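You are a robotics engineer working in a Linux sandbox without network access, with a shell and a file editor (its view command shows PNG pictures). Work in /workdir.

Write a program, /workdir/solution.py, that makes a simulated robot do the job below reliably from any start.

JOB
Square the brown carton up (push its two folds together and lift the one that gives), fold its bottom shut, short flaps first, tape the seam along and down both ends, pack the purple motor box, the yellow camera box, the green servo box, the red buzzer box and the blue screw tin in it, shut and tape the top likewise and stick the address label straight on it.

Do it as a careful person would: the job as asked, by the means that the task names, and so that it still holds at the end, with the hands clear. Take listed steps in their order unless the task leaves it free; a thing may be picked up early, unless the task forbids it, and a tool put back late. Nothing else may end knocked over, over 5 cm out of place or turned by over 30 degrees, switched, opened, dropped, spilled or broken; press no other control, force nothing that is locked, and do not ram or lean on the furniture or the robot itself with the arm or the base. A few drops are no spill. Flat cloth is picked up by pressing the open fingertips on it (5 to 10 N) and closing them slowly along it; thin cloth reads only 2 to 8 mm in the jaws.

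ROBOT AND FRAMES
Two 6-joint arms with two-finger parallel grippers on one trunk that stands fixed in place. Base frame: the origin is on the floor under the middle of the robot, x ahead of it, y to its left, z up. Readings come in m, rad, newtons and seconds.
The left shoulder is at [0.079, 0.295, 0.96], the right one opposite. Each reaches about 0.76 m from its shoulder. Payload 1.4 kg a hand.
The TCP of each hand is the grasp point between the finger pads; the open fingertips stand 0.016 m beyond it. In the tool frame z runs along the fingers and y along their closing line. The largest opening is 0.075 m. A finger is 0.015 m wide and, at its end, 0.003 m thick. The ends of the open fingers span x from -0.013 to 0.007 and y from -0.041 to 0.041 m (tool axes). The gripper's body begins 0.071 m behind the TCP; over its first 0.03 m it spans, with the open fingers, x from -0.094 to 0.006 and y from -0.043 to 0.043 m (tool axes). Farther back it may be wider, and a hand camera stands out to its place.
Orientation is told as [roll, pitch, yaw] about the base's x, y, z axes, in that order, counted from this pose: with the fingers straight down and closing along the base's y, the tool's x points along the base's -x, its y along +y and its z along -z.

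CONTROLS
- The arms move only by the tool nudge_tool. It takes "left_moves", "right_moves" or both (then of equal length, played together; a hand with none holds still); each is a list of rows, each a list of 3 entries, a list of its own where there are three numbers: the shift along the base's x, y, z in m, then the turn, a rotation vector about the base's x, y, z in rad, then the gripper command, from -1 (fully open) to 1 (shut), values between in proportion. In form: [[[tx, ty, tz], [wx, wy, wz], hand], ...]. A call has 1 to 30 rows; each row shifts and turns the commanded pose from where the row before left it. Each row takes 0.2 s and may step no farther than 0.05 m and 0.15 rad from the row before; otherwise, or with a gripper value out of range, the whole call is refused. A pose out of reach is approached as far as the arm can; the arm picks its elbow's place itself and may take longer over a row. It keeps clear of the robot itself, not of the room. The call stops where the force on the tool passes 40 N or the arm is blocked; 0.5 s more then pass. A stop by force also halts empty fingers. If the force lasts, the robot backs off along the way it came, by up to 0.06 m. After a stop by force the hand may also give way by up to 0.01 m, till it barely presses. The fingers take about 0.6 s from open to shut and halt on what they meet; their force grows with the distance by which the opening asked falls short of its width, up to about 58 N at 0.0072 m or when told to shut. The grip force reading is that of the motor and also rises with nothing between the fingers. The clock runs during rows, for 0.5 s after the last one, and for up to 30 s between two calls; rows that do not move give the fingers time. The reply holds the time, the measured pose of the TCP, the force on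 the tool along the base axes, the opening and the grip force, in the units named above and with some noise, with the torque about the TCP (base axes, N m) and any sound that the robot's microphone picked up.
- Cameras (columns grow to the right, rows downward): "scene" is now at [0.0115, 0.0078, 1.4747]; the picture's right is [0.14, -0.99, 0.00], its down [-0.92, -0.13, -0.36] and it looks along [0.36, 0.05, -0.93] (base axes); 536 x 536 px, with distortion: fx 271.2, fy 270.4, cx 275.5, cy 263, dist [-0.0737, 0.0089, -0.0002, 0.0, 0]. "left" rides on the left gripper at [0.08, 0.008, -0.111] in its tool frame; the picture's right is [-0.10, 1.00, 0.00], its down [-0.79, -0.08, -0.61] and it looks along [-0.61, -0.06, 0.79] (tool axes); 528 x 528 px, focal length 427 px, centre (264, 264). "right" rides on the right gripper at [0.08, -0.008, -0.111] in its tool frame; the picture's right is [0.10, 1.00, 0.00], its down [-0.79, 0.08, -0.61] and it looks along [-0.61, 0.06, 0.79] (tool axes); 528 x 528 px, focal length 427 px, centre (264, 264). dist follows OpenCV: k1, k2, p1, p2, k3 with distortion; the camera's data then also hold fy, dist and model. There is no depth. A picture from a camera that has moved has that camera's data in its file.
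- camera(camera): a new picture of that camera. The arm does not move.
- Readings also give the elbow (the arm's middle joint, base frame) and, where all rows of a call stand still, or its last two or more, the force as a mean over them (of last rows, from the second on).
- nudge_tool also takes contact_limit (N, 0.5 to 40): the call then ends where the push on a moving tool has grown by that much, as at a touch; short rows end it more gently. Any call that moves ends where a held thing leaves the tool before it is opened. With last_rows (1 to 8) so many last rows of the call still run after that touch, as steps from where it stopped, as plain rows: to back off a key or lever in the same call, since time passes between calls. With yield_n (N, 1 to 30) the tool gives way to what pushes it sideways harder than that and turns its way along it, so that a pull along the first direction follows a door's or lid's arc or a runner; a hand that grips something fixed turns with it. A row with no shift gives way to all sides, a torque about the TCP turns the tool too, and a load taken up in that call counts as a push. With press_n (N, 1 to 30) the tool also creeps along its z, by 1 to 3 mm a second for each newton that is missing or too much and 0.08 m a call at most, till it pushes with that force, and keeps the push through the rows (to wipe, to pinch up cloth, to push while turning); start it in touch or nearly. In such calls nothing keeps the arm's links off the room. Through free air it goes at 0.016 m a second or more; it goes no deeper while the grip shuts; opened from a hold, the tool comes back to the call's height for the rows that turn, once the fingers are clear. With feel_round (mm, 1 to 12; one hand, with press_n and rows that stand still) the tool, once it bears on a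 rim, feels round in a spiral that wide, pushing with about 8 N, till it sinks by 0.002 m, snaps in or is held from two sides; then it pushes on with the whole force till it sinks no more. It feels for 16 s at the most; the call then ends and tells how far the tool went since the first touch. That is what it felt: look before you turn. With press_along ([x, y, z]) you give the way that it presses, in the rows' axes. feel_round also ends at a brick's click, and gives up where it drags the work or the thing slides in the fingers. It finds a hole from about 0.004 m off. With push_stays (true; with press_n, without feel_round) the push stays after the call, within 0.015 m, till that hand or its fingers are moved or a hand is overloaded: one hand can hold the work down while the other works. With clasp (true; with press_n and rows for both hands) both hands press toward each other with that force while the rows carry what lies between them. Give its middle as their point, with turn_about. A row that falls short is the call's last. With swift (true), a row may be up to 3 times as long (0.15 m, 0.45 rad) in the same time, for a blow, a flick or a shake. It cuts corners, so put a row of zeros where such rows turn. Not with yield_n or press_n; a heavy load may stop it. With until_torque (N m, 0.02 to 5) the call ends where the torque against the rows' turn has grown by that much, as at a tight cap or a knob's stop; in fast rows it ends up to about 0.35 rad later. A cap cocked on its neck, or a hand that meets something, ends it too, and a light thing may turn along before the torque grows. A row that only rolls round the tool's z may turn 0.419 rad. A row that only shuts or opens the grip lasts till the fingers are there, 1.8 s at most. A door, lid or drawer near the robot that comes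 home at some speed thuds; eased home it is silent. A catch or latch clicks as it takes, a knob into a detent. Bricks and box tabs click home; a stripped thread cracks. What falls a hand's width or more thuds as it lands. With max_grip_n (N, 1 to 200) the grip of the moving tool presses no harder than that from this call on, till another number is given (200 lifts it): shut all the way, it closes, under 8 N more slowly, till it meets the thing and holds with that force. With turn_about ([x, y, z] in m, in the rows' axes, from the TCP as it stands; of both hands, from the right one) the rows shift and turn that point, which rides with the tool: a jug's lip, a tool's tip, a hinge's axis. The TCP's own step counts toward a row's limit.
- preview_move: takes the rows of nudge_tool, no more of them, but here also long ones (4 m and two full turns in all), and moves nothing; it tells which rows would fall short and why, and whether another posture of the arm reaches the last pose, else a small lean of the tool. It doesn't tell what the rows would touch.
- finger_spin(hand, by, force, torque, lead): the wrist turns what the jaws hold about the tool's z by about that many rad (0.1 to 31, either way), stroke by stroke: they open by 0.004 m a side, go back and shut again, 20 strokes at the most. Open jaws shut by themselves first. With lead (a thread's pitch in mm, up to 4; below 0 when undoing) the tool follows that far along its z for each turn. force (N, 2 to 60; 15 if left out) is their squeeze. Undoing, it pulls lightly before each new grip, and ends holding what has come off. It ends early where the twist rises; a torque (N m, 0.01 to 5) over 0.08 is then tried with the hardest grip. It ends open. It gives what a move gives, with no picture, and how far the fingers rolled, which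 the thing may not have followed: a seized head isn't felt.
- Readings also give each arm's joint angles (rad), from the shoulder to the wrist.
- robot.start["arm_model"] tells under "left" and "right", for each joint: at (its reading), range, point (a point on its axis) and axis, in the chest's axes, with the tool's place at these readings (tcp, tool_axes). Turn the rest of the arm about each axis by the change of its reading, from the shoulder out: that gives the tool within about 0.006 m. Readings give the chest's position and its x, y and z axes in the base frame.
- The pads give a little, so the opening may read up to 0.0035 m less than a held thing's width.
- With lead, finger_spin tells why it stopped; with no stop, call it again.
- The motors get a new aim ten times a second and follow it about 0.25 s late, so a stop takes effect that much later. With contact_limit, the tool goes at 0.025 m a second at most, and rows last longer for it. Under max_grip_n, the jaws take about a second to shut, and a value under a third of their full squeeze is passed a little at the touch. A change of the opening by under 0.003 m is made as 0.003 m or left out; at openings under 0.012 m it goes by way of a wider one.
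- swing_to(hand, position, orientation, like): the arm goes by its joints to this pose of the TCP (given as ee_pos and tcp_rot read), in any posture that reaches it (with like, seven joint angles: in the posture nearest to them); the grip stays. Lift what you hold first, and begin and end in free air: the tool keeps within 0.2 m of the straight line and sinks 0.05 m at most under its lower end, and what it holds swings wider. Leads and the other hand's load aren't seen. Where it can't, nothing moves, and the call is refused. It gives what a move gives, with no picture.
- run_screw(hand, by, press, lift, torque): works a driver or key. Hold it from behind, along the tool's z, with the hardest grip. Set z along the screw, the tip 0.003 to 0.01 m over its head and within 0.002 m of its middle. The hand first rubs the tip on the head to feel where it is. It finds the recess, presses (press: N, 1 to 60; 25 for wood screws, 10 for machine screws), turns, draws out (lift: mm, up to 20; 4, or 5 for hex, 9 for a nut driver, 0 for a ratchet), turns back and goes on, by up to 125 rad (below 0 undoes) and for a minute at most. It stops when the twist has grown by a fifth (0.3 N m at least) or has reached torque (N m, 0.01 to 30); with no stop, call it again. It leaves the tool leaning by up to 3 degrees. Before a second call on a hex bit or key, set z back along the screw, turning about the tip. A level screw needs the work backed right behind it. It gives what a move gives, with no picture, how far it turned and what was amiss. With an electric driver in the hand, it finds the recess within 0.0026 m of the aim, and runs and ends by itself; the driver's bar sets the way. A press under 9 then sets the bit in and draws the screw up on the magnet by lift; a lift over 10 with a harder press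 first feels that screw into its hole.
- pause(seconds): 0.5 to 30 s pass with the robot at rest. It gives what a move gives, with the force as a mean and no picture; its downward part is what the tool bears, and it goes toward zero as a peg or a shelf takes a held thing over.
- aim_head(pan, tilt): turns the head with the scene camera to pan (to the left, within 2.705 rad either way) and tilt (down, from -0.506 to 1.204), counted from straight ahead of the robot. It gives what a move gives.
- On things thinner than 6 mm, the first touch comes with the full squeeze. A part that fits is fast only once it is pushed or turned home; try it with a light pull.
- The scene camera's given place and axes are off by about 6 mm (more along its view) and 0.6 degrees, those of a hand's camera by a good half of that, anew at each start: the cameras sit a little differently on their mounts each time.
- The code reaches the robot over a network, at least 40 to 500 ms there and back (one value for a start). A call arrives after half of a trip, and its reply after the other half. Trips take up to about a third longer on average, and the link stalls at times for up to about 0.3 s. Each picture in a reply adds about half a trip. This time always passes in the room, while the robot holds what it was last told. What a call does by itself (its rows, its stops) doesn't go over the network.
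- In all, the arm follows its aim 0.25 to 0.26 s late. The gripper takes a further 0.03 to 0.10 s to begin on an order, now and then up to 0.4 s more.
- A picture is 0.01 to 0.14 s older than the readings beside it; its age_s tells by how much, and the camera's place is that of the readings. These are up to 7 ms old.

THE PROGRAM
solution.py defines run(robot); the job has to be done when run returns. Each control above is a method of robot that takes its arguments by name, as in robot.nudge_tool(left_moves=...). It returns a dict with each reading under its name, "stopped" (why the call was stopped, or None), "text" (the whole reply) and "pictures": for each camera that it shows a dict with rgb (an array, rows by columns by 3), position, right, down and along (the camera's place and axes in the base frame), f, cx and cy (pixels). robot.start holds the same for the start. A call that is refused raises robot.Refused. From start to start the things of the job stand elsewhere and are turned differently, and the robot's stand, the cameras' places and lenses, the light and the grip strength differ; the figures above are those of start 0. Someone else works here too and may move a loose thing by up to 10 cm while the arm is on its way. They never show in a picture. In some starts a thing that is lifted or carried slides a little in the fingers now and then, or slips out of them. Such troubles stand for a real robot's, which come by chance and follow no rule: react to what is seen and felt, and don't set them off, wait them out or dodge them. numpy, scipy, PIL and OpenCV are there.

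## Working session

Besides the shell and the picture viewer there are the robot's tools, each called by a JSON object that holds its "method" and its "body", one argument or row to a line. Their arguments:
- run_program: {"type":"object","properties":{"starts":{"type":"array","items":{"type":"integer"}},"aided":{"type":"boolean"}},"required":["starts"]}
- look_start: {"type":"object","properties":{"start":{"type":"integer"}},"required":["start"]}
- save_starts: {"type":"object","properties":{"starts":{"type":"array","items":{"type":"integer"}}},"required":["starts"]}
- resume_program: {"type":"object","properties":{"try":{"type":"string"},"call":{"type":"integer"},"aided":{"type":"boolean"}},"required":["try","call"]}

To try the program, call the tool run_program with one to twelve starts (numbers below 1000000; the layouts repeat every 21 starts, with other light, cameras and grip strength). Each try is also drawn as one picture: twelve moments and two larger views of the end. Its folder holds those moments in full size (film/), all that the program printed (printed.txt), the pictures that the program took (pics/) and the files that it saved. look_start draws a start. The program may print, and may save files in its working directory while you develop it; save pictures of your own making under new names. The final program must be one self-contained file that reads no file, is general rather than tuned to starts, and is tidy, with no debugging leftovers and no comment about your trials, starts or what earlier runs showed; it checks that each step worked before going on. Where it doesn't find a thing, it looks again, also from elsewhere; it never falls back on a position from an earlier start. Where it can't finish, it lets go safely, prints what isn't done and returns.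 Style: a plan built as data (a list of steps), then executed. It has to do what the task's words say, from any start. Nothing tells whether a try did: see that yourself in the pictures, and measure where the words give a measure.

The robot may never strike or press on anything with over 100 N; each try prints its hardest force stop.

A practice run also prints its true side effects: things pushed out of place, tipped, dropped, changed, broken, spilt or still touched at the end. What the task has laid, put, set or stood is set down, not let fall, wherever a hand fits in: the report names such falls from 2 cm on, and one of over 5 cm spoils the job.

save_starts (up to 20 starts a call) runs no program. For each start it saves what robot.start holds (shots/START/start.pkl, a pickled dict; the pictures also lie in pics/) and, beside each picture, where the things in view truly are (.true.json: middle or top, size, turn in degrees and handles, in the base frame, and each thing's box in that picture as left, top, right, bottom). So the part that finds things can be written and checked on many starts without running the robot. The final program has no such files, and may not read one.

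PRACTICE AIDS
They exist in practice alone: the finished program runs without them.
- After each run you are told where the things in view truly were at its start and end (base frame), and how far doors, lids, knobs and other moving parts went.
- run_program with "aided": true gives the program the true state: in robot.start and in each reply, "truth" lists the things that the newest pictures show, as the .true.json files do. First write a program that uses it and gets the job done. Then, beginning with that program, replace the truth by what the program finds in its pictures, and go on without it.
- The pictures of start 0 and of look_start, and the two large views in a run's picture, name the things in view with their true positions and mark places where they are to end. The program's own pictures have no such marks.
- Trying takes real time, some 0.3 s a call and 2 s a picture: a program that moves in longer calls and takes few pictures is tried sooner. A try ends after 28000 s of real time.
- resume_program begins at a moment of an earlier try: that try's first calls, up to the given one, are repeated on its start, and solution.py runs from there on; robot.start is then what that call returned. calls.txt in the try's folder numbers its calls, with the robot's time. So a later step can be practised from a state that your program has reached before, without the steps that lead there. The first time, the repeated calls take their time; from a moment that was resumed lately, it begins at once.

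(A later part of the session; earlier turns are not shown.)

```bash
cd /workdir; cat lib.py; echo ------; cat plan.py
```

```text
import numpy as np, cv2, pickle, json
from scipy.spatial.transform import Rotation as Rot
np.set_printoptions(precision=4,suppress=True,linewidth=170)
TABLE=0.74
X,Y,Z=np.eye(3)
DOWN=np.diag([-1.,1,-1])
SIDE={'left':1,'right':-1}
def V(*a): return np.array(a,float)
def unit(v): v=np.asarray(v,float); return v/np.linalg.norm(v)
def rv(v): return Rot.from_rotvec(v).as_matrix()
def logr(R): return Rot.from_matrix(R).as_rotvec()
def Rx(d): return rv(X*np.radians(d))
def Ry(d): return rv(Y*np.radians(d))
def Rz(d): return rv(Z*np.radians(d))
def from_rpy(a): return Rot.from_euler('xyz',a).as_matrix()@DOWN
def to_rpy(R): return Rot.from_matrix(R@DOWN).as_euler('xyz').tolist()
def tool(z,x):
    z=unit(z); x=unit(np.asarray(x,float)-z*np.dot(x,z)); return np.c_[x,np.cross(z,x),z]
QLO=V(-2.583,-1.536,0.035,-1.536,0.035,-2.059); QHI=V(3.019,2.059,3.054,1.536,3.107,2.059)
L1,L2,A2=0.264,np.hypot(0.245,0.06),np.arctan2(0.06,0.245)
T0=np.array([[0,0,1.],[0,1,0],[-1,0,0]])
BASE={}
def set_base(h,b): Rb=rv(b[3:]); o=V(0.06,0.3*SIDE[h],0.96); BASE[h]=(o+b[:3]-Rb@o,Rb)
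set_base('left',V(8.4,1.1,-0.5,1.2,-5.2,0.1)/1e3); set_base('right',V(11.4,0.2,1.8,-6.9,-25.9,0)/1e3)
def tobase(h,w): t,Rb=BASE[h]; return t+Rb@w[0],Rb@w[1]
def unbase(h,w): t,Rb=BASE[h]; return Rb.T@(w[0]-t),Rb.T@w[1]
def ik(h,p,R):
    s=SIDE[h]; p,R=unbase(h,(p,R))
    w=p-0.1663*R[:,2]-0.044*R[:,0]-V(0.06,0.3*s,0.96)
    az=np.arctan2(w[1],w[0])
    M=rv(-Z*az)@R@T0.T
    pitch=np.arctan2(-M[2,0],M[0,0]); yaw=np.arcsin(np.clip(M[1,0],-1,1)); roll=np.arctan2(-M[1,2],M[1,1])
    r=np.hypot(w[0],w[1])-0.02-0.074*np.cos(pitch); z=w[2]+0.074*np.sin(pitch)
    d=np.hypot(r,z); c=(d*d-L1*L1-L2*L2)/(2*L1*L2)
    if abs(c)>1: return None
    bend=np.arccos(c)
    q2=np.arctan2(r,z)-np.arctan2(L2*np.sin(bend),L1+L2*np.cos(bend))
    q3=bend+A2
    return V(-s*az,q2,q3,pitch-q2-q3+np.pi/2,np.pi/2+s*yaw,-s*roll)
def chain(h,q):
    s=SIDE[h]
    R=rv(-s*q[0]*Z); p0=V(0.06,0.3*s,0.96); p1=p0+R@V(0.02,0,0)
    R=R@rv(Y*q[1]); ay=R[:,1]; p2=p1+R@V(0,0,0.264)
    R=R@rv(Y*(q[2]-np.pi/2)); p3=p2+R@V(0.245,0,0.06)
    R=R@rv(Y*q[3]); p4=p3+R@V(0.074,0,0); a5=s*R[:,2]
    R=R@rv(s*Z*(q[4]-np.pi/2)); a6=-s*R[:,0]
    R=R@rv(-s*X*q[5]); p=p4+R@V(0.1663,0,-0.044)
    t,Rb=BASE[h]; return t+np.array([p0,p1,p2,p3,p4,p4])@Rb.T,np.array([-s*Z,ay,ay,ay,a5,a6])@Rb.T,t+Rb@p,Rb@R@T0
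def fk(h,q): return chain(h,q)[2:]
def jac(h,q):
    P,A,p,R=chain(h,q); return np.vstack([np.cross(A,p-P).T,A.T])
def margin(h,p,R):
    q=ik(h,p,R)
    if q is None: return -9
    return min((q-QLO).min(),(QHI-q).min(),q[2]-A2-0.2)
def grip_for(w): return float(np.clip(1-2*w/0.075,-1,1))

OFF4={'left':V(-5,1.8,-0.9,32.3,-9.7,13.8)/1e3,'right':V(0,20.3,9.1,29.7,0.9,-20.5)/1e3}
MOUNT4={'left':V(1.8,1.8,-2.5,-3.5,-1.7,-2.3)/1e3,'right':V(-1.5,-2.1,0.4,2.1,5.4,4.5)/1e3,'scene':V(-8.4,2.3,-5.5,-5.7,-6.1,8.2)/1e3}
def gravity(h,q):
    P,A,p,R=chain(h,q); C=np.array([(P[1]+P[2])/2,(P[2]+P[3])/2,P[3],P[4],p-0.12*R[:,2]-0.044*R[:,0]]); W=-9.81*np.outer([1.2,0.9,0.4,0.4,0.7],Z)
    return np.array([np.cross(C[max(j-1,0):]-P[j],W[max(j-1,0):]).sum(0)@A[j] for j in range(6)])
GRAV=V(0,0.75,0.4,8,9,0)
def slack(h,q):
    t=gravity(h,q); return (GRAV*t+V(0,0,0,3,3.8,0)*np.tanh(t/0.05))/1e3
def shifted(h,w,q,dq):
    p0,R0=fk(h,q); p1,R1=fk(h,q+dq); D=R1@R0.T; return p1+D@(w[0]-p0),D@w[1]
class Cam:
    def __init__(s,d):
        s.rgb=d.get('rgb'); s.p=np.array(d['position'],float)
        s.R=Rot.from_matrix(np.array([d['right'],d['down'],d['along']],float).T).as_matrix()
        s.K=np.array([[d['f'],0,d['cx']],[0,d.get('fy',d['f']),d['cy']],[0,0,1.]]); s.dist=np.array(d.get('dist',np.zeros(5)),float)
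    def project(s,P):
        c=(np.asarray(P,float)-s.p)@s.R; x=c[...,:2]/c[...,2:]; r2=(x*x).sum(-1,keepdims=True)
        x=x*(1+s.dist[0]*r2+s.dist[1]*r2*r2)
        return x*[s.K[0,0],s.K[1,1]]+s.K[:2,2]
    def ray(s,uv):
        d=(np.asarray(uv,float)-s.K[:2,2])/[s.K[0,0],s.K[1,1]]; x=d.copy()
        for _ in range(8):
            r2=(x*x).sum(-1,keepdims=True); x=d/(1+s.dist[0]*r2+s.dist[1]*r2*r2)
        return np.concatenate([x,np.ones_like(x[...,:1])],-1)@s.R.T
    def hit(s,uv,z):
        r=s.ray(uv); return s.p+r*((z-s.p[2])/r[...,2:])
def load_cam(path):
    d=json.load(open(path[:-4]+'.json')); d['rgb']=cv2.imread(path)[...,::-1].copy(); return Cam(d)

class Rig:
    def __init__(s,robot):
        s.robot=robot; s.r=dict(robot.start); s.truth={}; s.calls=-1; s.mem={}; s.off=OFF4; s.mount=MOUNT4; s.note(robot.start)
        s.cmd={h:s.pose(h) for h in SIDE}; s.raw={h:s.read(h) for h in SIDE}; s.grip={h:grip_for(s.r[h+'_opening']) for h in SIDE}
    def note(s,r):
        s.r.update(r); s.calls+=1
        for k in r:
            if 'sound' in k or 'heard' in k: print('  SOUND',k,r[k])
            if 'out of reach' in k: print('  SHORT',k[:10],str(r[k])[:110])
        for t in r.get('truth') or []: s.truth[t['name']]=t
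        return r
    def read(s,h): return np.array(s.r[h+'_ee_pos']),from_rpy(s.r[h+'_tcp_rot'])
    def qr(s,h): return np.delete(np.array(s.r[h+'_joint angles']),2)
    def q(s,h): q=s.qr(h); return q+s.off[h]+slack(h,q)
    def pose(s,h): q=s.qr(h); return shifted(h,tobase(h,s.read(h)),q,s.q(h)-q)
    def toraw(s,h,w):
        q=ik(h,*w[:2]); q=s.q(h) if q is None else q; return unbase(h,shifted(h,w,q,-s.off[h]-slack(h,q)))
    def force(s,h): return np.array(s.r[h+'_ft_force'])
    def look(s,c='scene'):
        cam=Cam(s.note(s.robot.camera(camera=c))['pictures'][c])
        if c!='scene': q=s.qr(c); cam.p,cam.R=shifted(c,tobase(c,(cam.p,cam.R)),q,s.q(c)-q)
        cam.p=cam.p+cam.R@s.mount[c][:3]; cam.R=cam.R@rv(s.mount[c][3:]); return cam
    def save(s,name):
        pickle.dump((s.cmd,s.grip,s.r,s.truth,s.mem,s.calls,s.raw),open(name+'.pkl','wb')); print('CHECKPOINT',name,'call',s.calls,'clock',s.r['clock'])
    def load(s,path):
        d=pickle.load(open('/workdir/runs/'+path+'.pkl','rb')); s.cmd,s.grip,s.r,s.truth,s.mem=d[:5]; s.note(s.robot.start); s.calls=d[5] if len(d)>5 else 0
        s.raw=d[6] if len(d)>6 else dict(s.cmd); s.cmd={h:shifted(h,tobase(h,s.raw[h]),s.qr(h),s.q(h)-s.qr(h)) for h in SIDE}
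    def swing(s,h,p,R):
        s.note(s.robot.swing_to(hand=h,position=[float(a) for a in p],orientation=to_rpy(R))); s.cmd[h]=(np.array(p,float),R)
    def move(s,left=None,right=None,step=0.036,turn=0.12,hold=0,**kw):
        """each hand: waypoint (p,R[,grip]) or list of them"""
        way={h:(w if isinstance(w,list) else [w]) for h,w in (('left',left),('right',right)) if w is not None}
        n=max(len(w) for w in way.values()); cur={h:s.cmd[h]+(s.grip[h],) for h in way}; track={h:[] for h in way}
        for i in range(n):
            seg={}
            for h,w in way.items():
                t=w[min(i,len(w)-1)]; p,R,g=cur[h]
                t=(p if t[0] is None else np.array(t[0],float),R if t[1] is None else t[1],t[2] if len(t)>2 else g)
                seg[h]=(t[0]-p,logr(t[1]@R.T),t[2]); 
            k=max(1,*[int(np.ceil(max(np.linalg.norm(d)/step,np.linalg.norm(w)/turn)-1e-6)) for d,w,g in seg.values()])
            for h,(d,w,g) in seg.items():
                for j in range(k): cur[h]=(cur[h][0]+d/k,rv(w/k)@cur[h][1],g); track[h].append(cur[h])
        rows={h:[] for h in way}; raws={h:[] for h in way}
        for h in way:
            track[h]+=[cur[h]]*hold; p,R=s.raw[h]; last=s.cmd[h]
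            for t in track[h]:
                p1,R1=(p,R) if np.allclose(t[0],last[0],atol=1e-7) and np.allclose(t[1],last[1],atol=1e-7) else s.toraw(h,t); last=t
                rows[h].append([(p1-p).tolist(),(logr(R1@R.T).round(9)).tolist(),float(t[2])]); p,R=p1,R1; raws[h].append((p,R))
        N=len(next(iter(rows.values())))
        for a in range(0,N,30):
            r=s.note(s.robot.nudge_tool(**{h+'_moves':rows[h][a:a+30] for h in way},**kw))
            for h in way:
                t=track[h][min(a+30,N)-1]; s.cmd[h]=t[:2]; s.grip[h]=t[2]; s.raw[h]=raws[h][min(a+30,N)-1]
            for h in way:
                if r['stopped'] or any(k.startswith(h) and 'out of reach' in k for k in r): s.cmd[h]=s.pose(h); s.raw[h]=s.read(h)
            if r['stopped']:
                if 'contact_limit' not in kw: print('  STOPPED',r['stopped'][:95])
                return r['stopped']
    def hand(s,h,w,hold=3,**kw): return s.move(**{h:(None,None,grip_for(w))},hold=hold,**kw)
    def show(s,h,tag=''):
        p,R=s.pose(h); print(f"{tag} t={s.r['clock']} {h} p={p} err={((p-s.cmd[h][0])*1000).round(1)} rot={np.degrees(logr(R@s.cmd[h][1].T)).round(1)} F={s.force(h)} T={s.r[h+'_ft_torque']} open={s.r[h+'_opening']} g={s.r[h+'_grasp_force']}")
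    def angles(s):
        b=s.truth.get('brown carton',{})
        return ' '.join(f"{''.join(w[0] for w in n[13:].split()[:2]).upper()}={t['now']:.0f}" for n,t in sorted(s.truth.items()) if 'now' in t)+f" | {b.get('centre')} yaw {b.get('yaw')} tilt {b.get('tilt')}"
def tip(p,R): return (np.array(p)-0.016*R[:,2]+0.003*R[:,0],R)
def at(p,R,off): return (np.array(p)-R@np.array(off),R)
def brief(g,names=('left wall','left bottom flap','right bottom flap','front bottom flap','back bottom flap')):
    g.look(); b=g.truth['brown carton']; T={t['name']:t for t in g.r['truth']}
    return ' '.join(f"{''.join(w[0] for w in n.split()[:2]).upper()}={T['brown carton '+n]['now']:.0f}" if 'brown carton '+n in T else '?' for n in names)+f" {b['centre']} y{b['yaw']:.0f} t{b['tilt']}"
CAMP={'left':V(0.08,0.008,-0.111),'right':V(0.08,-0.008,-0.111)}
CAMA={'left':unit([-0.61,-0.06,0.79]),'right':unit([-0.61,0.06,0.79])}
def viewpose(h,target,d,dist,up=0.25):
    """tool pose whose camera looks along d at target; target appears above the fingers"""
    d=unit(d); a=unit(CAMA[h]+V(-0.79,0,-0.61)*up); best=None
    R0=Rot.align_vectors([d],[a])[0].as_matrix()
    for k in range(0,360,10):
        R=rv(d*np.radians(k))@R0; p=target-d*dist-R@CAMP[h]; m=min(margin(h,p,R),0.3)+0.5*(p[2]-(target-d*dist)[2])
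        if best is None or m>best[0]: best=(m,p,R)
    return best[1:]
def jway(g,h,p,R,dq=0.11,ds=0.035):
    q0=ik(h,*g.cmd[h]); q1=ik(h,p,R); n=2
    while True:
        W=[fk(h,q0+(q1-q0)*k/n) for k in range(n+1)]
        if all(np.linalg.norm(a[0]-b[0])<=ds and np.linalg.norm(logr(b[1]@a[1].T))<=dq for a,b in zip(W,W[1:])): return W[1:]
        n+=1
def gunR(t,e):
    e=np.radians(e); u=-np.cos(e)*t-np.sin(e)*Z; v=-np.sin(e)*t+np.cos(e)*Z; return np.c_[u,v,np.cross(u,v)]
def graspR(al,flip):
    a=np.radians(al); z=V(np.sin(a),0,-np.cos(a)); y=Y*flip; return np.c_[np.cross(y,z),y,z]
def aimpose(h,target,d,dist,x=-Z,up=0.15):
    a=unit(CAMA[h]+V(0.79,0,0.61)*up); R=Rot.align_vectors([unit(d),x],[a,X],weights=[np.inf,1])[0].as_matrix()
    return target-unit(d)*dist-R@CAMP[h],R
def gun_true(t,R0=None):
    from scipy.optimize import least_squares
    c=np.array(t['centre']); hd=np.array(t['handles'][0])-c
    best=None
    for k in range(12 if R0 is None else 1):
        def f(w):
            R=rv(w); d=(np.degrees(np.arctan2(R[1,0],R[0,0]))-t['yaw']+180)%360-180
            return np.r_[(R@V(-0.094,-0.016,0)-hd)*1000,d*np.hypot(R[0,0],R[1,0]),np.degrees(np.arccos(np.clip(R[2,2],-1,1)))-t['tilt']]
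        s=least_squares(f,Rot.random(random_state=k).as_rotvec() if R0 is None else logr(R0))
        if best is None or s.cost<best.cost: best=s
    return c,rv(best.x)
def carton_true(T):
    """carton frame (x to left wall, y front->back, z bottom->top) from truth list"""
    A=[];B=[]; W={'front':(-Y*0.0765,X),'back':(Y*0.0765,-X),'left':(X*0.112,Y),'right':(-X*0.112,-Y)}
    for t in T:
        n=t['name'].split()
        if n[0]!='brown' or len(n)<4 or n[2] not in W: continue
        c,ax=W[n[2]]
        if n[3]=='wall': a=c; b=t['centre']; ax=-Z
        else:
            s=-1 if n[3]=='bottom' else 1; a=c+Z*s*(0.045 if n[2] in('front','back') else 0.042); b=t['pivot']; ax=-s*ax
        for k in (-0.06,0.06): A.append(a+k*ax); B.append(np.array(b)+k*np.array(t['axis']))
    if len(A)<4: return None
    A=np.array(A);B=np.array(B); R=Rot.align_vectors(B-B.mean(0),A-A.mean(0))[0].as_matrix()
    return B.mean(0)-R@A.mean(0),R
def state(g,cam='scene'):
    g.look(cam); T=g.r['truth']; f=carton_true(T)
    s=' '.join(f"{''.join(w[0] for w in t['name'][13:].split()[:2]).upper()}={t['now']:.0f}" for t in sorted(T,key=lambda t:t['name'][-9:]) if 'now' in t)
    if f is None: return s
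    g.mem['carton']=f
    return f"c={f[0].round(3)} ex={f[1][:,0].round(2)} ez={f[1][:,2].round(2)} "+s
------
from lib import *
OTHER={'left':'right','right':'left'}
def turn(axis,a):
    c,s=np.cos(a),np.sin(a); i,j=(axis+1)%3,(axis+2)%3; R=np.zeros((len(a),3,3)); R[:,axis,axis]=1
    R[:,i,i]=R[:,j,j]=c; R[:,i,j]=-s; R[:,j,i]=s; return R
def hand_balls(h,w):
    B=[]
    for s in(-1,1):
        for z,x0,t in((0.012,-0.009,0.003),(0,-0.018,0.005),(-0.015,-0.032,0.007),(-0.03,-0.046,0.008),(-0.045,-0.062,0.009),(-0.062,-0.083,0.011)):
            B+=[(x,s*(w/2+t*0.9),z,t+0.001) for x in np.linspace(x0,0.006-t,2+int(-x0/0.025))]
    B+=[(x,y,-0.086,0.016) for x in(-0.079,-0.044,-0.009) for y in(-0.028,0,0.028)]
    B+=[(-0.044,0,z,0.031) for z in(-0.12,-0.15,-0.18)]+[(x,0,-0.128,0.007) for x in(0,0.02,0.04,0.06)]+[(0.088,0.008*SIDE[h],-0.122,0.017)]
    return np.array(B)
def balls(h,Q,local):
    s=SIDE[h]; Q=np.atleast_2d(Q); R=turn(2,-s*Q[:,0]); p1=V(0.06,0.3*s,0.96)+R[:,:,0]*0.02
    R=R@turn(1,Q[:,1]); p2=p1+R[:,:,2]*0.264
    R=R@turn(1,Q[:,2]-np.pi/2); p2b=p2+R[:,:,2]*0.055; p3=p2+R@V(0.245,0,0.06)
    R=R@turn(1,Q[:,3]); p4=p3+R[:,:,0]*0.074; motor=p4+R[:,:,2]*0.055
    R=R@turn(2,s*(Q[:,4]-np.pi/2))@turn(0,-s*Q[:,5]); p=p4+R@V(0.1663,0,-0.044); R=R@T0
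    arm=[p1+(p2-p1)*u for u in(0.4,0.7,1)]+[p2b+(p3-p2b)*u for u in(0,0.25,0.5,0.75,1)]+[p4,motor]
    C=np.concatenate([np.stack(arm,1),p[:,None]+np.einsum('nij,kj->nki',R,local[:,:3])],1)
    return BASE[h][0]+C@BASE[h][1].T,np.r_[[0.042]*3,[0.036]*5,0.034,0.036,local[:,3]]
def gaps(h,Q,local,boxes,other=None):
    """least distance to each box (and last to the other arm) for each posture"""
    C,r=balls(h,Q,local); out=[]
    for c,R,half in boxes:
        d=np.abs((C-c)@R)-half; out.append((np.linalg.norm(np.maximum(d,0),axis=2)+np.minimum(d.max(2),0)-r).min(1))
    if other is not None:
        D=np.sqrt(np.maximum((C**2).sum(2)[...,None]+(other[0]**2).sum(1)-2*C@other[0].T,0)); out.append((D-r[:,None]-other[1]).min((1,2))-0.015)
    return np.array(out).T
WEIGHT=V(0.45,0.4,0.35,0.25,0.2,0.12)
def route(h,q0,q1,local,boxes,other,keep=0.03,seed=0):
    need=np.minimum(keep,gaps(h,[q0,q1],local,boxes,other).min(0)-0.004); rng=np.random.default_rng(seed)
    def dist(a,b): return np.linalg.norm((a-b)*WEIGHT,axis=-1)
    def free(a,b): return (gaps(h,np.linspace(a,b,2+int(dist(a,b)/0.012)),local,boxes,other)>=need).all()
    if free(q0,q1): return [q0,q1]
    lo=np.maximum(QLO+0.08,np.minimum(q0,q1)-0.7); hi=np.minimum(QHI-0.04,np.maximum(q0,q1)+0.7); lo[2]=max(lo[2],A2+0.25)
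    trees=[([q0],[-1]),([q1],[-1])]; path=None
    def grow(tree,q,reach):
        i=int(np.argmin(dist(np.array(tree[0]),q))); a=tree[0][i]; b=a+(q-a)*min(1,reach/max(dist(a,q),1e-9))
        if not free(a,b): return None
        tree[0].append(b); tree[1].append(i); return b
    def back(tree):
        i=len(tree[0])-1; P=[]
        while i>=0: P.append(tree[0][i]); i=tree[1][i]
        return P
    for it in range(3000):
        b=grow(trees[it%2],rng.uniform(lo,hi),rng.choice([0.04,0.12]))
        if b is not None and grow(trees[1-it%2],b,9) is not None: path=back(trees[0])[::-1]+back(trees[1])[1:]; break
    if path is None: return None
    for it in range(80):
        i,j=sorted(rng.integers(0,len(path)-1,2))
        if i==j: continue
        a=path[i]+(path[i+1]-path[i])*rng.random(); b=path[j]+(path[j+1]-path[j])*rng.random()
        if free(a,b): path=path[:i+1]+[a,b]+path[j+1:]
    out=[path[0]]; i=0
    while i<len(path)-1:
        i=next(j for j in range(len(path)-1,i,-1) if j==i+1 or free(path[i],path[j])); out.append(path[i])
    return out
def rows_of(h,path,ds=0.035,dq=0.11):
    W=[]
    for a,b in zip(path,path[1:]):
        n=1
        while True:
            w=[fk(h,q) for q in np.linspace(a,b,n+1)]
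            if all(np.linalg.norm(u[0]-v[0])<=ds and np.linalg.norm(logr(v[1]@u[1].T))<=dq for u,v in zip(w,w[1:])): break
            n+=1
        W+=w[1:]
    return W
I3=np.eye(3)
FIXED=[(V(0.6,0,0.64),I3,V(0.36,0.9,0.10)),(V(0.0,0,0.79),I3,V(0.165,0.42,0.108)),(V(0,0,1.2),I3,V(0.06,0.05,0.4))]
def carton_boxes(c,R,ang):
    """ang: dict like {'LB':deg}; walls as one block"""
    out=[(c,R,V(0.1135,0.078,0.0465))]
    for k,n,d,half,zh in(('L',X,0.112,0.073,0.042),('R',-X,0.112,0.073,0.042),('F',-Y,0.0765,0.11,0.045),('B',Y,0.0765,0.11,0.045)):
        for e,s in(('B',-1),('T',1)):
            a=np.radians(ang.get(k+e,0)); u=-np.sin(a)*n+np.cos(a)*Z*s; m=np.cross(Z,n)
            out.append((c+R@(n*d+Z*s*zh+u*0.038),R@np.c_[u,m,np.cross(u,m)],V(0.038,half,0.0015)))
    return out
def truth_boxes(g):
    T=g.truth; out=list(FIXED)+[(V(g.mem.get('board',0.74)+0.05,0,0.9),I3,V(0.05,0.3,0.2))]
    for n,t in T.items():
        if n.split()[0] in('purple','yellow','green','blue','label','address') or n=='red buzzer box' or (n=='red tape gun' and not g.mem.get('gun_held')):
            out.append((np.array(t['centre']),Rz(t['yaw']),np.array(t['size'])/2))
    ang={''.join(w[0] for w in n[13:].split()[:2]).upper():t['now'] for n,t in T.items() if 'now' in t}
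    return out+carton_boxes(*g.mem['carton'],ang)
def local_of(g,h,w=None):
    B=hand_balls(h,max(g.r[h+'_opening'],w or 0))
    return np.vstack([B,g.mem['load'][h]]) if h in g.mem.get('load',{}) else B
def other_of(g,h):
    k=OTHER[h]; C,r=balls(k,g.q(k),local_of(g,k)); return C[0],r
def goto(g,h,w,width=None,ds=0.035,dq=0.11):
    q0=ik(h,*g.cmd[h]); q0=g.q(h) if q0 is None else q0; q1=ik(h,*w[:2]); assert q1 is not None and margin(h,*w[:2])>0,'goto unreachable'
    loc=local_of(g,h,width); B=truth_boxes(g); o=other_of(g,h); e=gaps(h,q1,loc,B,o)[0]
    if e.min()<0.004: print('  goal close',e.argmin(),len(B),e.min().round(3)); assert e.min()>-0.004
    P=route(h,q0,q1,loc,B,o); assert P is not None,'no route'
    return g.move(**{h:[a+((grip_for(width),) if width is not None else ()) for a in rows_of(h,P,ds,dq)]},hold=1)
def clear(g,h,w,width=0):
    q=ik(h,*w[:2]); return None if q is None else gaps(h,q,hand_balls(h,width),truth_boxes(g),other_of(g,h))[0]
```

```bash
cd /workdir; cat prim.py
```

```text
from plan import *
def flat(v): return unit(np.asarray(v)*V(1,1,0))
def azim(h,p): return flat(p-V(0.06,0.3*SIDE[h],0))
def st(g,keys=('LW','LB','RB','FB','BB')):
    s=state(g); c,R=g.mem['carton']; return f"c={c.round(3)} yaw={np.degrees(np.arctan2(R[1,0],R[0,0])):.0f} up={R[2,2]:.2f} "+' '.join(w for w in s.split() if w[:2] in keys)
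def box(g):
    c,R=g.mem['carton']; return c,flat(R[:,0])
def side(b,n):
    """hinge centre, outward normal, half depth for the side whose normal is nearest to n"""
    c,ex=b; ey=np.cross(Z,ex); k=np.argmax([n@v for v in (ex,-ex,ey,-ey)]); n=(ex,-ex,ey,-ey)[k]
    return c+n*(0.112 if k<2 else 0.0765)+Z*(0.042 if k<2 else 0.045),n
def least(h,fn,lo=0,hi=50,m=0.12):
    for pitch in range(lo,hi+1,2):
        if min(margin(h,*w[:2]) for w in fn(pitch))>m: return pitch
    raise Exception('unreachable')
class Servo:
    def __init__(s,g,h,lim=0.025,down=None): s.g,s.h,s.c,s.lim,s.down=g,h,np.zeros(3),lim,down
    def go(s,w,step=0.008,hold=0,gain=0.8,**kw):
        if s.down is not None: s.c[2]=min(s.c[2],-s.down)
        r=s.g.move(**{s.h:(w[0]+s.c,)+tuple(w[1:])},step=step,hold=hold,**kw); s.e=s.g.pose(s.h)[0]-w[0]; s.c=np.clip(s.c-gain*s.e,-s.lim,s.lim); return r
def pinchpose(h,H,n,along,pitch,z=0.056):
    m=np.cross(n,Z); P=H+m*along+Z*z; a=azim(h,P); m=m*np.sign(m@a)
    R=tool(-Z+m*np.tan(np.radians(pitch)),-m); return P,R
def drag(g,h,n0,goal,along=0):
    b=box(g); H,n=side(b,n0); dyaw=np.degrees(np.arctan2(np.cross(b[1],goal[1])[2],b[1]@goal[1]))
    def path(pitch):
        P,R=pinchpose(h,H,n,along,pitch); c1=V(goal[0][0],goal[0][1],b[0][2])
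        return [(P+Z*0.055,R)]+[(b[0]+(c1-b[0])*u+Rz(dyaw*u)@(P-b[0]),Rz(dyaw*u)@R) for u in np.linspace(0,1,7)]
    pitch=least(h,path,hi=60,m=0.06); W=path(pitch); print('drag pitch',pitch)
    goto(g,h,W[0],0.05); s=Servo(g,h); s.go(W[0]); s.go(W[1],step=0.015); g.hand(h,0)
    g.move(**{h:[(p+s.c,R) for p,R in W[2:]]},step=0.012,turn=0.08); s.go(W[-1]); s.go(W[-1]); g.hand(h,0.04)
    g.move(**{h:(g.cmd[h][0]-g.cmd[h][1][:,2]*0.055,None)}); print('dragged',st(g))
def lean(h,P,R,pitch): return rv(np.cross(azim(h,P),Z)*np.radians(pitch))@R
def bracepose(h,H,n,gap,along=0):
    m=np.cross(n,Z); m=m*np.sign(m@azim(h,H)); best=None
    for k in (0.8,0.55):
      for x in (-m,m):
        for fw in (0.1,0.4,0.7,1.0):
            w=at(H+m*along+n*(0.0015+gap)-Z*0.025,tool(-Z-n*k+m*fw,x),V(0,0,0.018)); mm=min(margin(h,*w),0.4)+0.01*k
            if best is None or mm>best[0]: best=(mm,w)
    return best[1]
def brace(g,k,n0,along=0,into=0.012):
    H,n=side(box(g),n0); w=bracepose(k,H,n,-into,along); goto(g,k,(w[0]+n*0.05,w[1]),0); g.move(**{k:w},step=0.015)
def unbrace(g,k):
    p,R=g.cmd[k]; g.move(**{k:(p-0.04*flat(R[:,2])+Z*0.01,R)})
def jawpose(h,H,n,inb,z,w,pitch,along=-0.012):
    m=np.cross(n,Z); m=m*np.sign(m@azim(h,H)); R=tool(-Z+m*np.tan(np.radians(pitch)),-m)
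    return at(H+m*along-n*(inb-w/2)+Z*z,R,V(-0.003,0,0.016))+(grip_for(w),)
def shortflap(g,h,n0,r=0.058):
    brace(g,OTHER[h],-n0,-0.012); print('braced',st(g)); H,n=side(box(g),n0)
    def J(inb,z,w=0.075): return jawpose(h,H,n,inb,z,w,least(h,lambda p:[jawpose(h,H,n,inb,z,w,p)],m=0.06))
    def A(a): a=np.radians(a); return J(r*np.sin(a)-0.005*np.cos(a),r*np.cos(a)+0.002*np.sin(a))
    goto(g,h,J(-0.035,r),0.075); s=Servo(g,h,lim=0.02); s.go(J(-0.02,r))
    for a in range(0,111,10):
        s.go(A(a))
        if a%30==0 and a: print(a,g.force(h),(s.e*1000).round(),(s.c*1000).round(),st(g))
    for a in [(0.045,-0.02,0.055),(0.03,-0.02,0.035),(0.013,-0.02,0.02)]: s.go(J(*a))
    s.go(J(0.003,-0.02,0),hold=3); print('squeezed',g.r[h+'_opening'],st(g))
    s.go(J(0.05,-0.02,0.075),hold=1); g.move(**{h:[J(0.05,0.03)]}); print('creased',st(g)); unbrace(g,OTHER[h])
def park(g,h):
    s=SIDE[h]; goto(g,h,(V(0.36,0.36*s,1.03),Ry(-25)@DOWN))
def longflap(g,h,n0,r=0.058,dwell=0):
    park(g,h); brace(g,OTHER[h],-n0); print('braced',st(g)); H,n=side(box(g),n0); m=np.cross(n,Z); m=m*np.sign(m@azim(h,H))
    def J(inb,z):
        P=H-n*inb+Z*z; d=unit(azim(h,H)-0.7*n); f=lambda p:at(P,tool(-Z+d*np.tan(np.radians(p)),-m),V(-0.003,0,0.016)); return f(least(h,lambda p:[f(p)],lo=16,hi=60,m=0.08))
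    def A(a,gap=0): a=np.radians(a); return J(r*np.sin(a)-(0.005+gap)*np.cos(a),r*np.cos(a)+(0.002+gap)*np.sin(a))
    goto(g,h,J(-0.035,r),0); s=Servo(g,h,lim=0.022); s.go(J(-0.02,r))
    for a in range(0,91,10):
        s.go(A(a))
        if a%30==0 and a: print(a,g.force(h),(s.e*1000).round(),(s.c*1000).round(),st(g))
    s.go(A(95)); print(95,g.force(h),(s.e*1000).round(),(s.c*1000).round(),st(g))
    if dwell: g.note(g.robot.pause(seconds=dwell))
    g.move(**{h:[A(70,0.01),A(50,0.015),J(0.03,0.08)]}); print('folded',st(g)); unbrace(g,OTHER[h])
GUN=np.array([(u,-0.016,0,0.02) for u in(-0.14,-0.11,-0.08,-0.05)]+[(0.036+0.03*np.cos(a),0.008+0.03*np.sin(a),0,0.034) for a in np.arange(6)*np.pi/3]+[(u,v,w,0.014) for u,v in((0.144,-0.053),(0.134,-0.035),(0.11,-0.04)) for w in(-0.016,0.016)])
def hold_gun(g,G,gp):
    g.mem['gun_held']=True; g.mem['load']={'right':np.c_[(GUN[:,:3]-gp)@G,GUN[:,3]]}; g.mem.update(G=G,gp=gp)
def drop_gun(g): g.mem['gun_held']=False; g.mem['load']={}
def take_gun(g):
    h='right'; g.look(); t=g.truth['red tape gun']; c=np.array(t['centre']); Rg=Rz(t['yaw']); g.mem['gun_home']=(c,Rg)
    gp=V(-0.062,-0.016,-0.002); G=graspR(20,1); P=c+Rg@gp
    goto(g,h,(P+Z*0.07,Rg@G),0.06); s=Servo(g,h); s.go((P+Z*0.05,Rg@G),step=0.02); s.go((P,Rg@G),step=0.02); g.hand(h,0); hold_gun(g,G,gp)
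    Rg=Rz(73); c=V(0.48,-0.325,0.769)-Rg@V(0.036,0.008,0); P2=c+Rg@gp
    g.move(right=[(P+Z*0.09,None),(P2+Z*0.09,Rg@G)]); g.move(right=[(P2+Z*0.004,Rg@G)],hold=2,step=0.015)
    g.hand(h,0.06); drop_gun(g); g.move(right=(P2+Z*0.12,None)); g.look(); t=g.truth['red tape gun']
    c=np.array(t['centre']); Rg=Rz(t['yaw']); G=graspR(20,-1); gp=V(-0.058,-0.016,-0.004); P=c+Rg@gp
    goto(g,h,(P+Z*0.07,Rg@G),0.06); s=Servo(g,h); s.go((P+Z*0.05,Rg@G),step=0.02); s.go((P,Rg@G),step=0.02); g.hand(h,0); hold_gun(g,G,gp)
    g.move(right=(P+Z*0.12,None),step=0.02); g.show(h)
def both(g,S,W,step=0.008,gain=0.8,**kw):
    r=g.move(**{h:(W[h][0]+S[h].c,)+tuple(W[h][1:]) for h in W},step=step,**kw)
    for h in W: s=S[h]; s.e=g.pose(h)[0]-W[h][0]; s.c=np.clip(s.c-gain*s.e,-s.lim,s.lim)
    return r
def longpose(h,b,nl,inb,z):
    H,n=side(b,nl*SIDE[h]); m=np.cross(n,Z); m=m*np.sign(m@X); P=H-n*inb+Z*z
    f=lambda p:at(P,tool(-Z-n*0.65+m*np.tan(np.radians(p)),-m),V(-0.003,0,0.016)); return f(least(h,lambda p:[f(p)],hi=60,m=0.1))
def longflaps(g,nl,r=0.058,dwell=0):
    b=box(g); J=lambda inb,z:{h:longpose(h,b,nl,inb,z) for h in SIDE}
    def A(a,gap=0): a=np.radians(a); return J(r*np.sin(a)-(0.004+gap)*np.cos(a),r*np.cos(a)+(0.002+gap)*np.sin(a))
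    for h in SIDE: goto(g,h,J(-0.04,r)[h],0)
    S={h:Servo(g,h,lim=0.025) for h in SIDE}; both(g,S,J(-0.02,r))
    for a in range(0,91,10):
        both(g,S,A(a))
        if a%30==0 and a: print(a,*[(g.force(h),(S[h].e*1000).round(),(S[h].c*1000).round()) for h in SIDE],st(g))
    both(g,S,A(94)); print(st(g))
    if dwell: g.note(g.robot.pause(seconds=dwell))
    g.move(**{h:[A(70,0.01)[h],A(50,0.015)[h],J(0.0,0.08)[h]] for h in SIDE}); print('folded',st(g))
ROLLER=V(0.144,-0.053,0)
def gunpose(g,P,t,e,tilt=0):
    Rg=rv(t*np.radians(tilt))@gunR(t,e); return P+Rg@(g.mem['gp']-ROLLER),Rg@g.mem['G']
def roller(g):
    p,R=g.pose('right'); return p+R@g.mem['G'].T@(ROLLER-g.mem['gp'])
def holdpose(c,t,s,z,pitch=30,w=0.05):
    return at(c+t*s+Z*z,tool(-Z-t*np.tan(np.radians(pitch)),t),V(0.003,0,0.016))+(grip_for(w),)
def local(g,P,t): c=g.mem['carton'][0]; return (V((P-c)@t,(P-c)@np.cross(Z,t),(P-c)[2])*1000).round(1)
def regun(g,cam='right'):
    g.look(cam); p,R=g.pose('right'); cg,Rg=gun_true(g.truth['red tape gun'],R@g.mem['G'].T); hold_gun(g,Rg.T@R,Rg.T@(p-cg))
def vantage(g,h,target,d,dist,n=400,keep=0.03):
    rng=np.random.default_rng(0); C=[]; q0=g.q(h)
    for k in range(n):
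        dd=unit(unit(d)+rng.normal(0,0.25,3)*rng.random()); ds=dist*np.exp(rng.normal(0,0.12)); w=aimpose(h,target,dd,ds,x=rng.normal(0,1,3),up=0.2)
        if margin(h,*w)>0.1: C.append((np.arccos(min(1,dd@unit(d)))*3+abs(np.log(ds/dist))*3+np.linalg.norm((ik(h,*w)-q0)*WEIGHT),w))
    for cost,w in sorted(C,key=lambda a:a[0]):
        if gaps(h,ik(h,*w),local_of(g,h,0.075),truth_boxes(g),other_of(g,h)).min()>keep: return w
def peek(g,h,target,d,dist):
    w=vantage(g,h,target,d,dist)
    if w is None: print('no vantage'); return
    goto(g,h,w,0.075); return g.look(h)
SOFT=1/V(400,700,340,11,11.5,12)
def wrench(h,q,r,F): return jac(h,q).T@np.r_[F,np.cross(r,F)]
def loaded(g,w,F=np.zeros(3)):
    """command that makes the gun rest at pose w while the roller is pushed with F"""
    h='right'; q=ik(h,*w); M=w[1]@g.mem['G'].T
    dq=V(0.02,0.0067,0.0148,0.461,0.491,0.762)*wrench(h,q,M@V(0.002,0.008,0.047),-Z)+SOFT*wrench(h,q,M@(ROLLER-g.mem['gp']),F)
    return fk(h,q-dq)
class Roll:
    def __init__(s,g,c,t): s.g,s.c,s.t,s.b=g,c,t,np.zeros(3)
    def go(s,S,z,e,a=None,F=0,gain=0.6,tilt=0,**kw):
        n=np.zeros(3) if a is None else s.t*np.sin(np.radians(a))+Z*np.cos(np.radians(a)); P=s.c+s.t*S+Z*z
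        s.g.move(right=loaded(s.g,gunpose(s.g,P+s.b,s.t,e,tilt),n*F),step=0.008,turn=0.05,**kw); s.e=roller(s.g)-P; s.b=np.clip(s.b-gain*(s.e-n*(n@s.e)),-0.015,0.015)
def sidehold(g,c,t):
    """left fingertip pose on the top, clear of the gun's way"""
    n=np.cross(t,Z); Q=[ik('right',*gunpose(g,c+t*s+Z*(0.0475+z),t,e)) for s,z,e in[(0,.011,65),(.05,.011,55),(.11,.011,42),(.124,-.055,40),(.13,-.055,60),(.145,-.055,74)]]
    C,r=balls('right',[q for q in Q if q is not None],local_of(g,'right')); oth=(C.reshape(-1,3),np.tile(r,len(C))); cand=[]
    for s in(-0.075,-0.06):
        for pitch in(30,40,50):
            for az in range(-100,1,20):
                for roll in range(0,360,30):
                    w=at(c+t*s+n*0.042+Z*0.0475,tool(-Z+Rz(az)@-t*np.tan(np.radians(pitch)),Rz(roll)@t),V(0,0,0.018))
                    if min(margin('left',*w),margin('left',w[0]+Z*0.03,w[1]))>0.1: cand.append((ik('left',*w),w,(s,pitch,az,roll)))
    gp=gaps('left',[a[0] for a in cand],hand_balls('left',0),[(c,np.c_[t,-n,Z],V(.113,.078,.046))],oth)
    sc=np.where(gp[:,0]>-0.003,np.minimum(gp[:,1],0.06),-1)-0.02*np.array([np.linalg.norm((a[0]-g.q('left'))*WEIGHT) for a in cand]); i=sc.argmax(); print('sidehold',cand[i][2],gp[i]); return cand[i][1]
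def pressed(h,w,F,r=V(0,0,0.018)):
    q=ik(h,*w[:2]); return fk(h,q-SOFT*wrench(h,q,w[1]@r,F))+tuple(w[2:])

def guninfo(g,t,cam='scene'):
    s=st(g,()) if cam=='scene' else g.look(cam) and ''; cg,Rg=gun_true(g.truth['red tape gun'],g.pose('right')[1]@g.mem['G'].T); n=np.cross(Z,t)
    return f"{local(g,roller(g),t)} true {local(g,cg+Rg@ROLLER,t)} e {np.degrees(np.arcsin(-Rg[2,0])):.0f} w.z {np.degrees(Rg[2,2]):.1f} w.t {np.degrees(Rg[:,2]@t):.1f} {s[:24]}"
def sidehold(g,c,t,top=0.0475):
    n=np.cross(t,Z); path=[(s,.011,e) for s,e in zip(np.linspace(-.03,.11,6),np.linspace(68,42,6))]+[(.124,-.02,40),(.124,-.055,40),(.13,-.055,60),(.145,-.055,70)]
    Q=[ik('right',*gunpose(g,c+t*s+Z*(top+z),t,e)) for s,z,e in path]
    C,r=balls('right',[q for q in Q[3:] if q is not None],local_of(g,'right')); oth=(C.reshape(-1,3),np.tile(r,len(C))); cand=[]
    for s in(-0.075,-0.05):
        for pitch in(30,40,50,60):
            for az in range(-100,1,20):
                for roll in range(0,360,30):
                    w=at(c+t*s+n*0.046+Z*top,tool(-Z+Rz(az)@-t*np.tan(np.radians(pitch)),Rz(roll)@t),V(0,0,0.018))
                    if min(margin('left',*w),margin('left',w[0]+Z*0.03,w[1]))>0.1: cand.append((ik('left',*w),w,(s,pitch,az,roll)))
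    gp=gaps('left',[a[0] for a in cand],hand_balls('left',0),[(c,np.c_[t,-n,Z],V(.113,.078,.046))],oth)
    sc=np.where(gp[:,0]>-0.003,np.minimum(gp[:,1],0.06),-1)-0.01*np.array([np.linalg.norm((a[0]-g.q('left'))*WEIGHT) for a in cand])-0.0003*np.array([a[2][1] for a in cand]); i=sc.argmax(); print('sidehold',cand[i][2],gp[i]); return cand[i][1]
class Roll:
    def __init__(s,g,c,t): s.g,s.c,s.t,s.b,s.d=g,c,t,np.zeros(3),{}
    def go(s,S,z,e,a=None,F=0,gain=0.6,left=None,step=0.008,**kw):
        n=np.zeros(3) if a is None else s.t*np.sin(np.radians(a))+Z*np.cos(np.radians(a)); P=s.c+s.t*S+Z*z+sum((d*m for d,m in s.d.values()),np.zeros(3))*(1 if a is not None else 1)
        s.g.move(right=loaded(s.g,gunpose(s.g,P+s.b,s.t,e),n*F),left=left,step=step,turn=0.05,**kw); s.e=roller(s.g)-P; s.b=np.clip(s.b-gain*(s.e-n*(n@s.e)),-0.015,0.015)
        if F>=3: s.d[a]=(np.clip(s.d.get(a,(0,n))[0]+0.7*(n@s.e),-0.012,0.012),n)
    def force(s,a):
        g=s.g; h='right'; qc=ik(h,*g.cmd[h]); qa=g.q(h); M=fk(h,qa)[1]@g.mem['G'].T; n=s.t*np.sin(np.radians(a))+Z*np.cos(np.radians(a))
        dq=qa-qc-V(0.02,0.0067,0.0148,0.461,0.491,0.762)*wrench(h,qa,M@V(0.002,0.008,0.047),-Z); A=SOFT*wrench(h,qa,M@(ROLLER-g.mem['gp']),n)/V(2,4,4,10,10,10)
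        return round(A@(dq/V(2,4,4,10,10,10))/(A@A),1)
def toppress(g,c,t,top=0.0475):
    n=np.cross(t,Z); path=[(.10,.011,42),(.124,-.0,40),(.124,-.055,40),(.13,-.055,60),(.145,-.055,70)]
    Q=[ik('right',*gunpose(g,c+t*s+Z*(top+z),t,e)) for s,z,e in path]
    C,r=balls('right',[q for q in Q if q is not None],local_of(g,'right')); oth=(C.reshape(-1,3),np.tile(r,len(C))); cand=[]
    for s in(-0.05,-0.03):
        for pitch in(10,20,30,40,50):
            for az in range(-100,1,20):
                for roll in range(0,360,30):
                    w=at(c+t*s+n*0.035+Z*top,tool(-Z+Rz(az)@-t*np.tan(np.radians(pitch)),Rz(roll)@t),V(0,0,0.018))
                    if min(margin('left',*w),margin('left',w[0]+Z*0.03,w[1]))>0.1: cand.append((ik('left',*w),w,(s,pitch,az,roll)))
    gp=gaps('left',[a[0] for a in cand],hand_balls('left',0),[(c,np.c_[t,-n,Z],V(.113,.078,.046))],oth)
    tq=np.array([np.linalg.norm(wrench('left',a[0],a[1][1][:,2]*0.018,Z)[3:]) for a in cand])
    sc=np.where(gp[:,0]>-0.003,np.minimum(gp[:,1],0.03),-1)-0.005*np.array([np.linalg.norm((a[0]-g.q('left'))*WEIGHT) for a in cand])-0.15*tq; i=sc.argmax(); print('toppress',cand[i][2],gp[i],tq[i]); return cand[i][1]
GIVE=1/33
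class Roll:
    """keeps the roller on a path in the carton's mid-plane; the frame c follows the faces it feels"""
    def __init__(s,g,c,t): s.g,s.c,s.t,s.b=g,c.copy(),t,np.zeros(3)
    def normal(s,a): return s.t*np.sin(np.radians(a))+Z*np.cos(np.radians(a))
    def bend(s,M,F): r=M@(ROLLER-s.g.mem['gp']); w=M[:,2]; return np.cross(w*(w@np.cross(r,F))*GIVE,r)
    def go(s,S,z,e,a=0,F=0,gain=0.6,left=None,step=0.008,**kw):
        n=s.normal(a); P=s.c+s.t*S+Z*z; M=gunR(s.t,e)
        s.g.move(right=loaded(s.g,gunpose(s.g,P+s.b-s.bend(M,n*F),s.t,e),n*F),left=left,step=step,turn=0.05,**kw)
        s.F=s.force(a) if F else 0; s.at=roller(s.g)+s.bend(M,n*s.F); s.e=s.at-P; dn=n*(n@s.e)*(F>0); s.b=np.clip(s.b-gain*(s.e-dn),-0.015,0.015)
        if F>=3: s.c=s.c+0.7*dn; assert np.linalg.norm(s.e)<0.016,('lost',s.e)
    def force(s,a):
        g=s.g; h='right'; qc=ik(h,*g.cmd[h]); qa=g.q(h); M=fk(h,qa)[1]@g.mem['G'].T; n=s.normal(a)
        dq=qa-qc-V(0.02,0.0067,0.0148,0.461,0.491,0.762)*wrench(h,qa,M@V(0.002,0.008,0.047),-Z); A=SOFT*wrench(h,qa,M@(ROLLER-g.mem['gp']),n)/V(2,4,4,10,10,10)
        return round(A@(dq/V(2,4,4,10,10,10))/(A@A),1)
```

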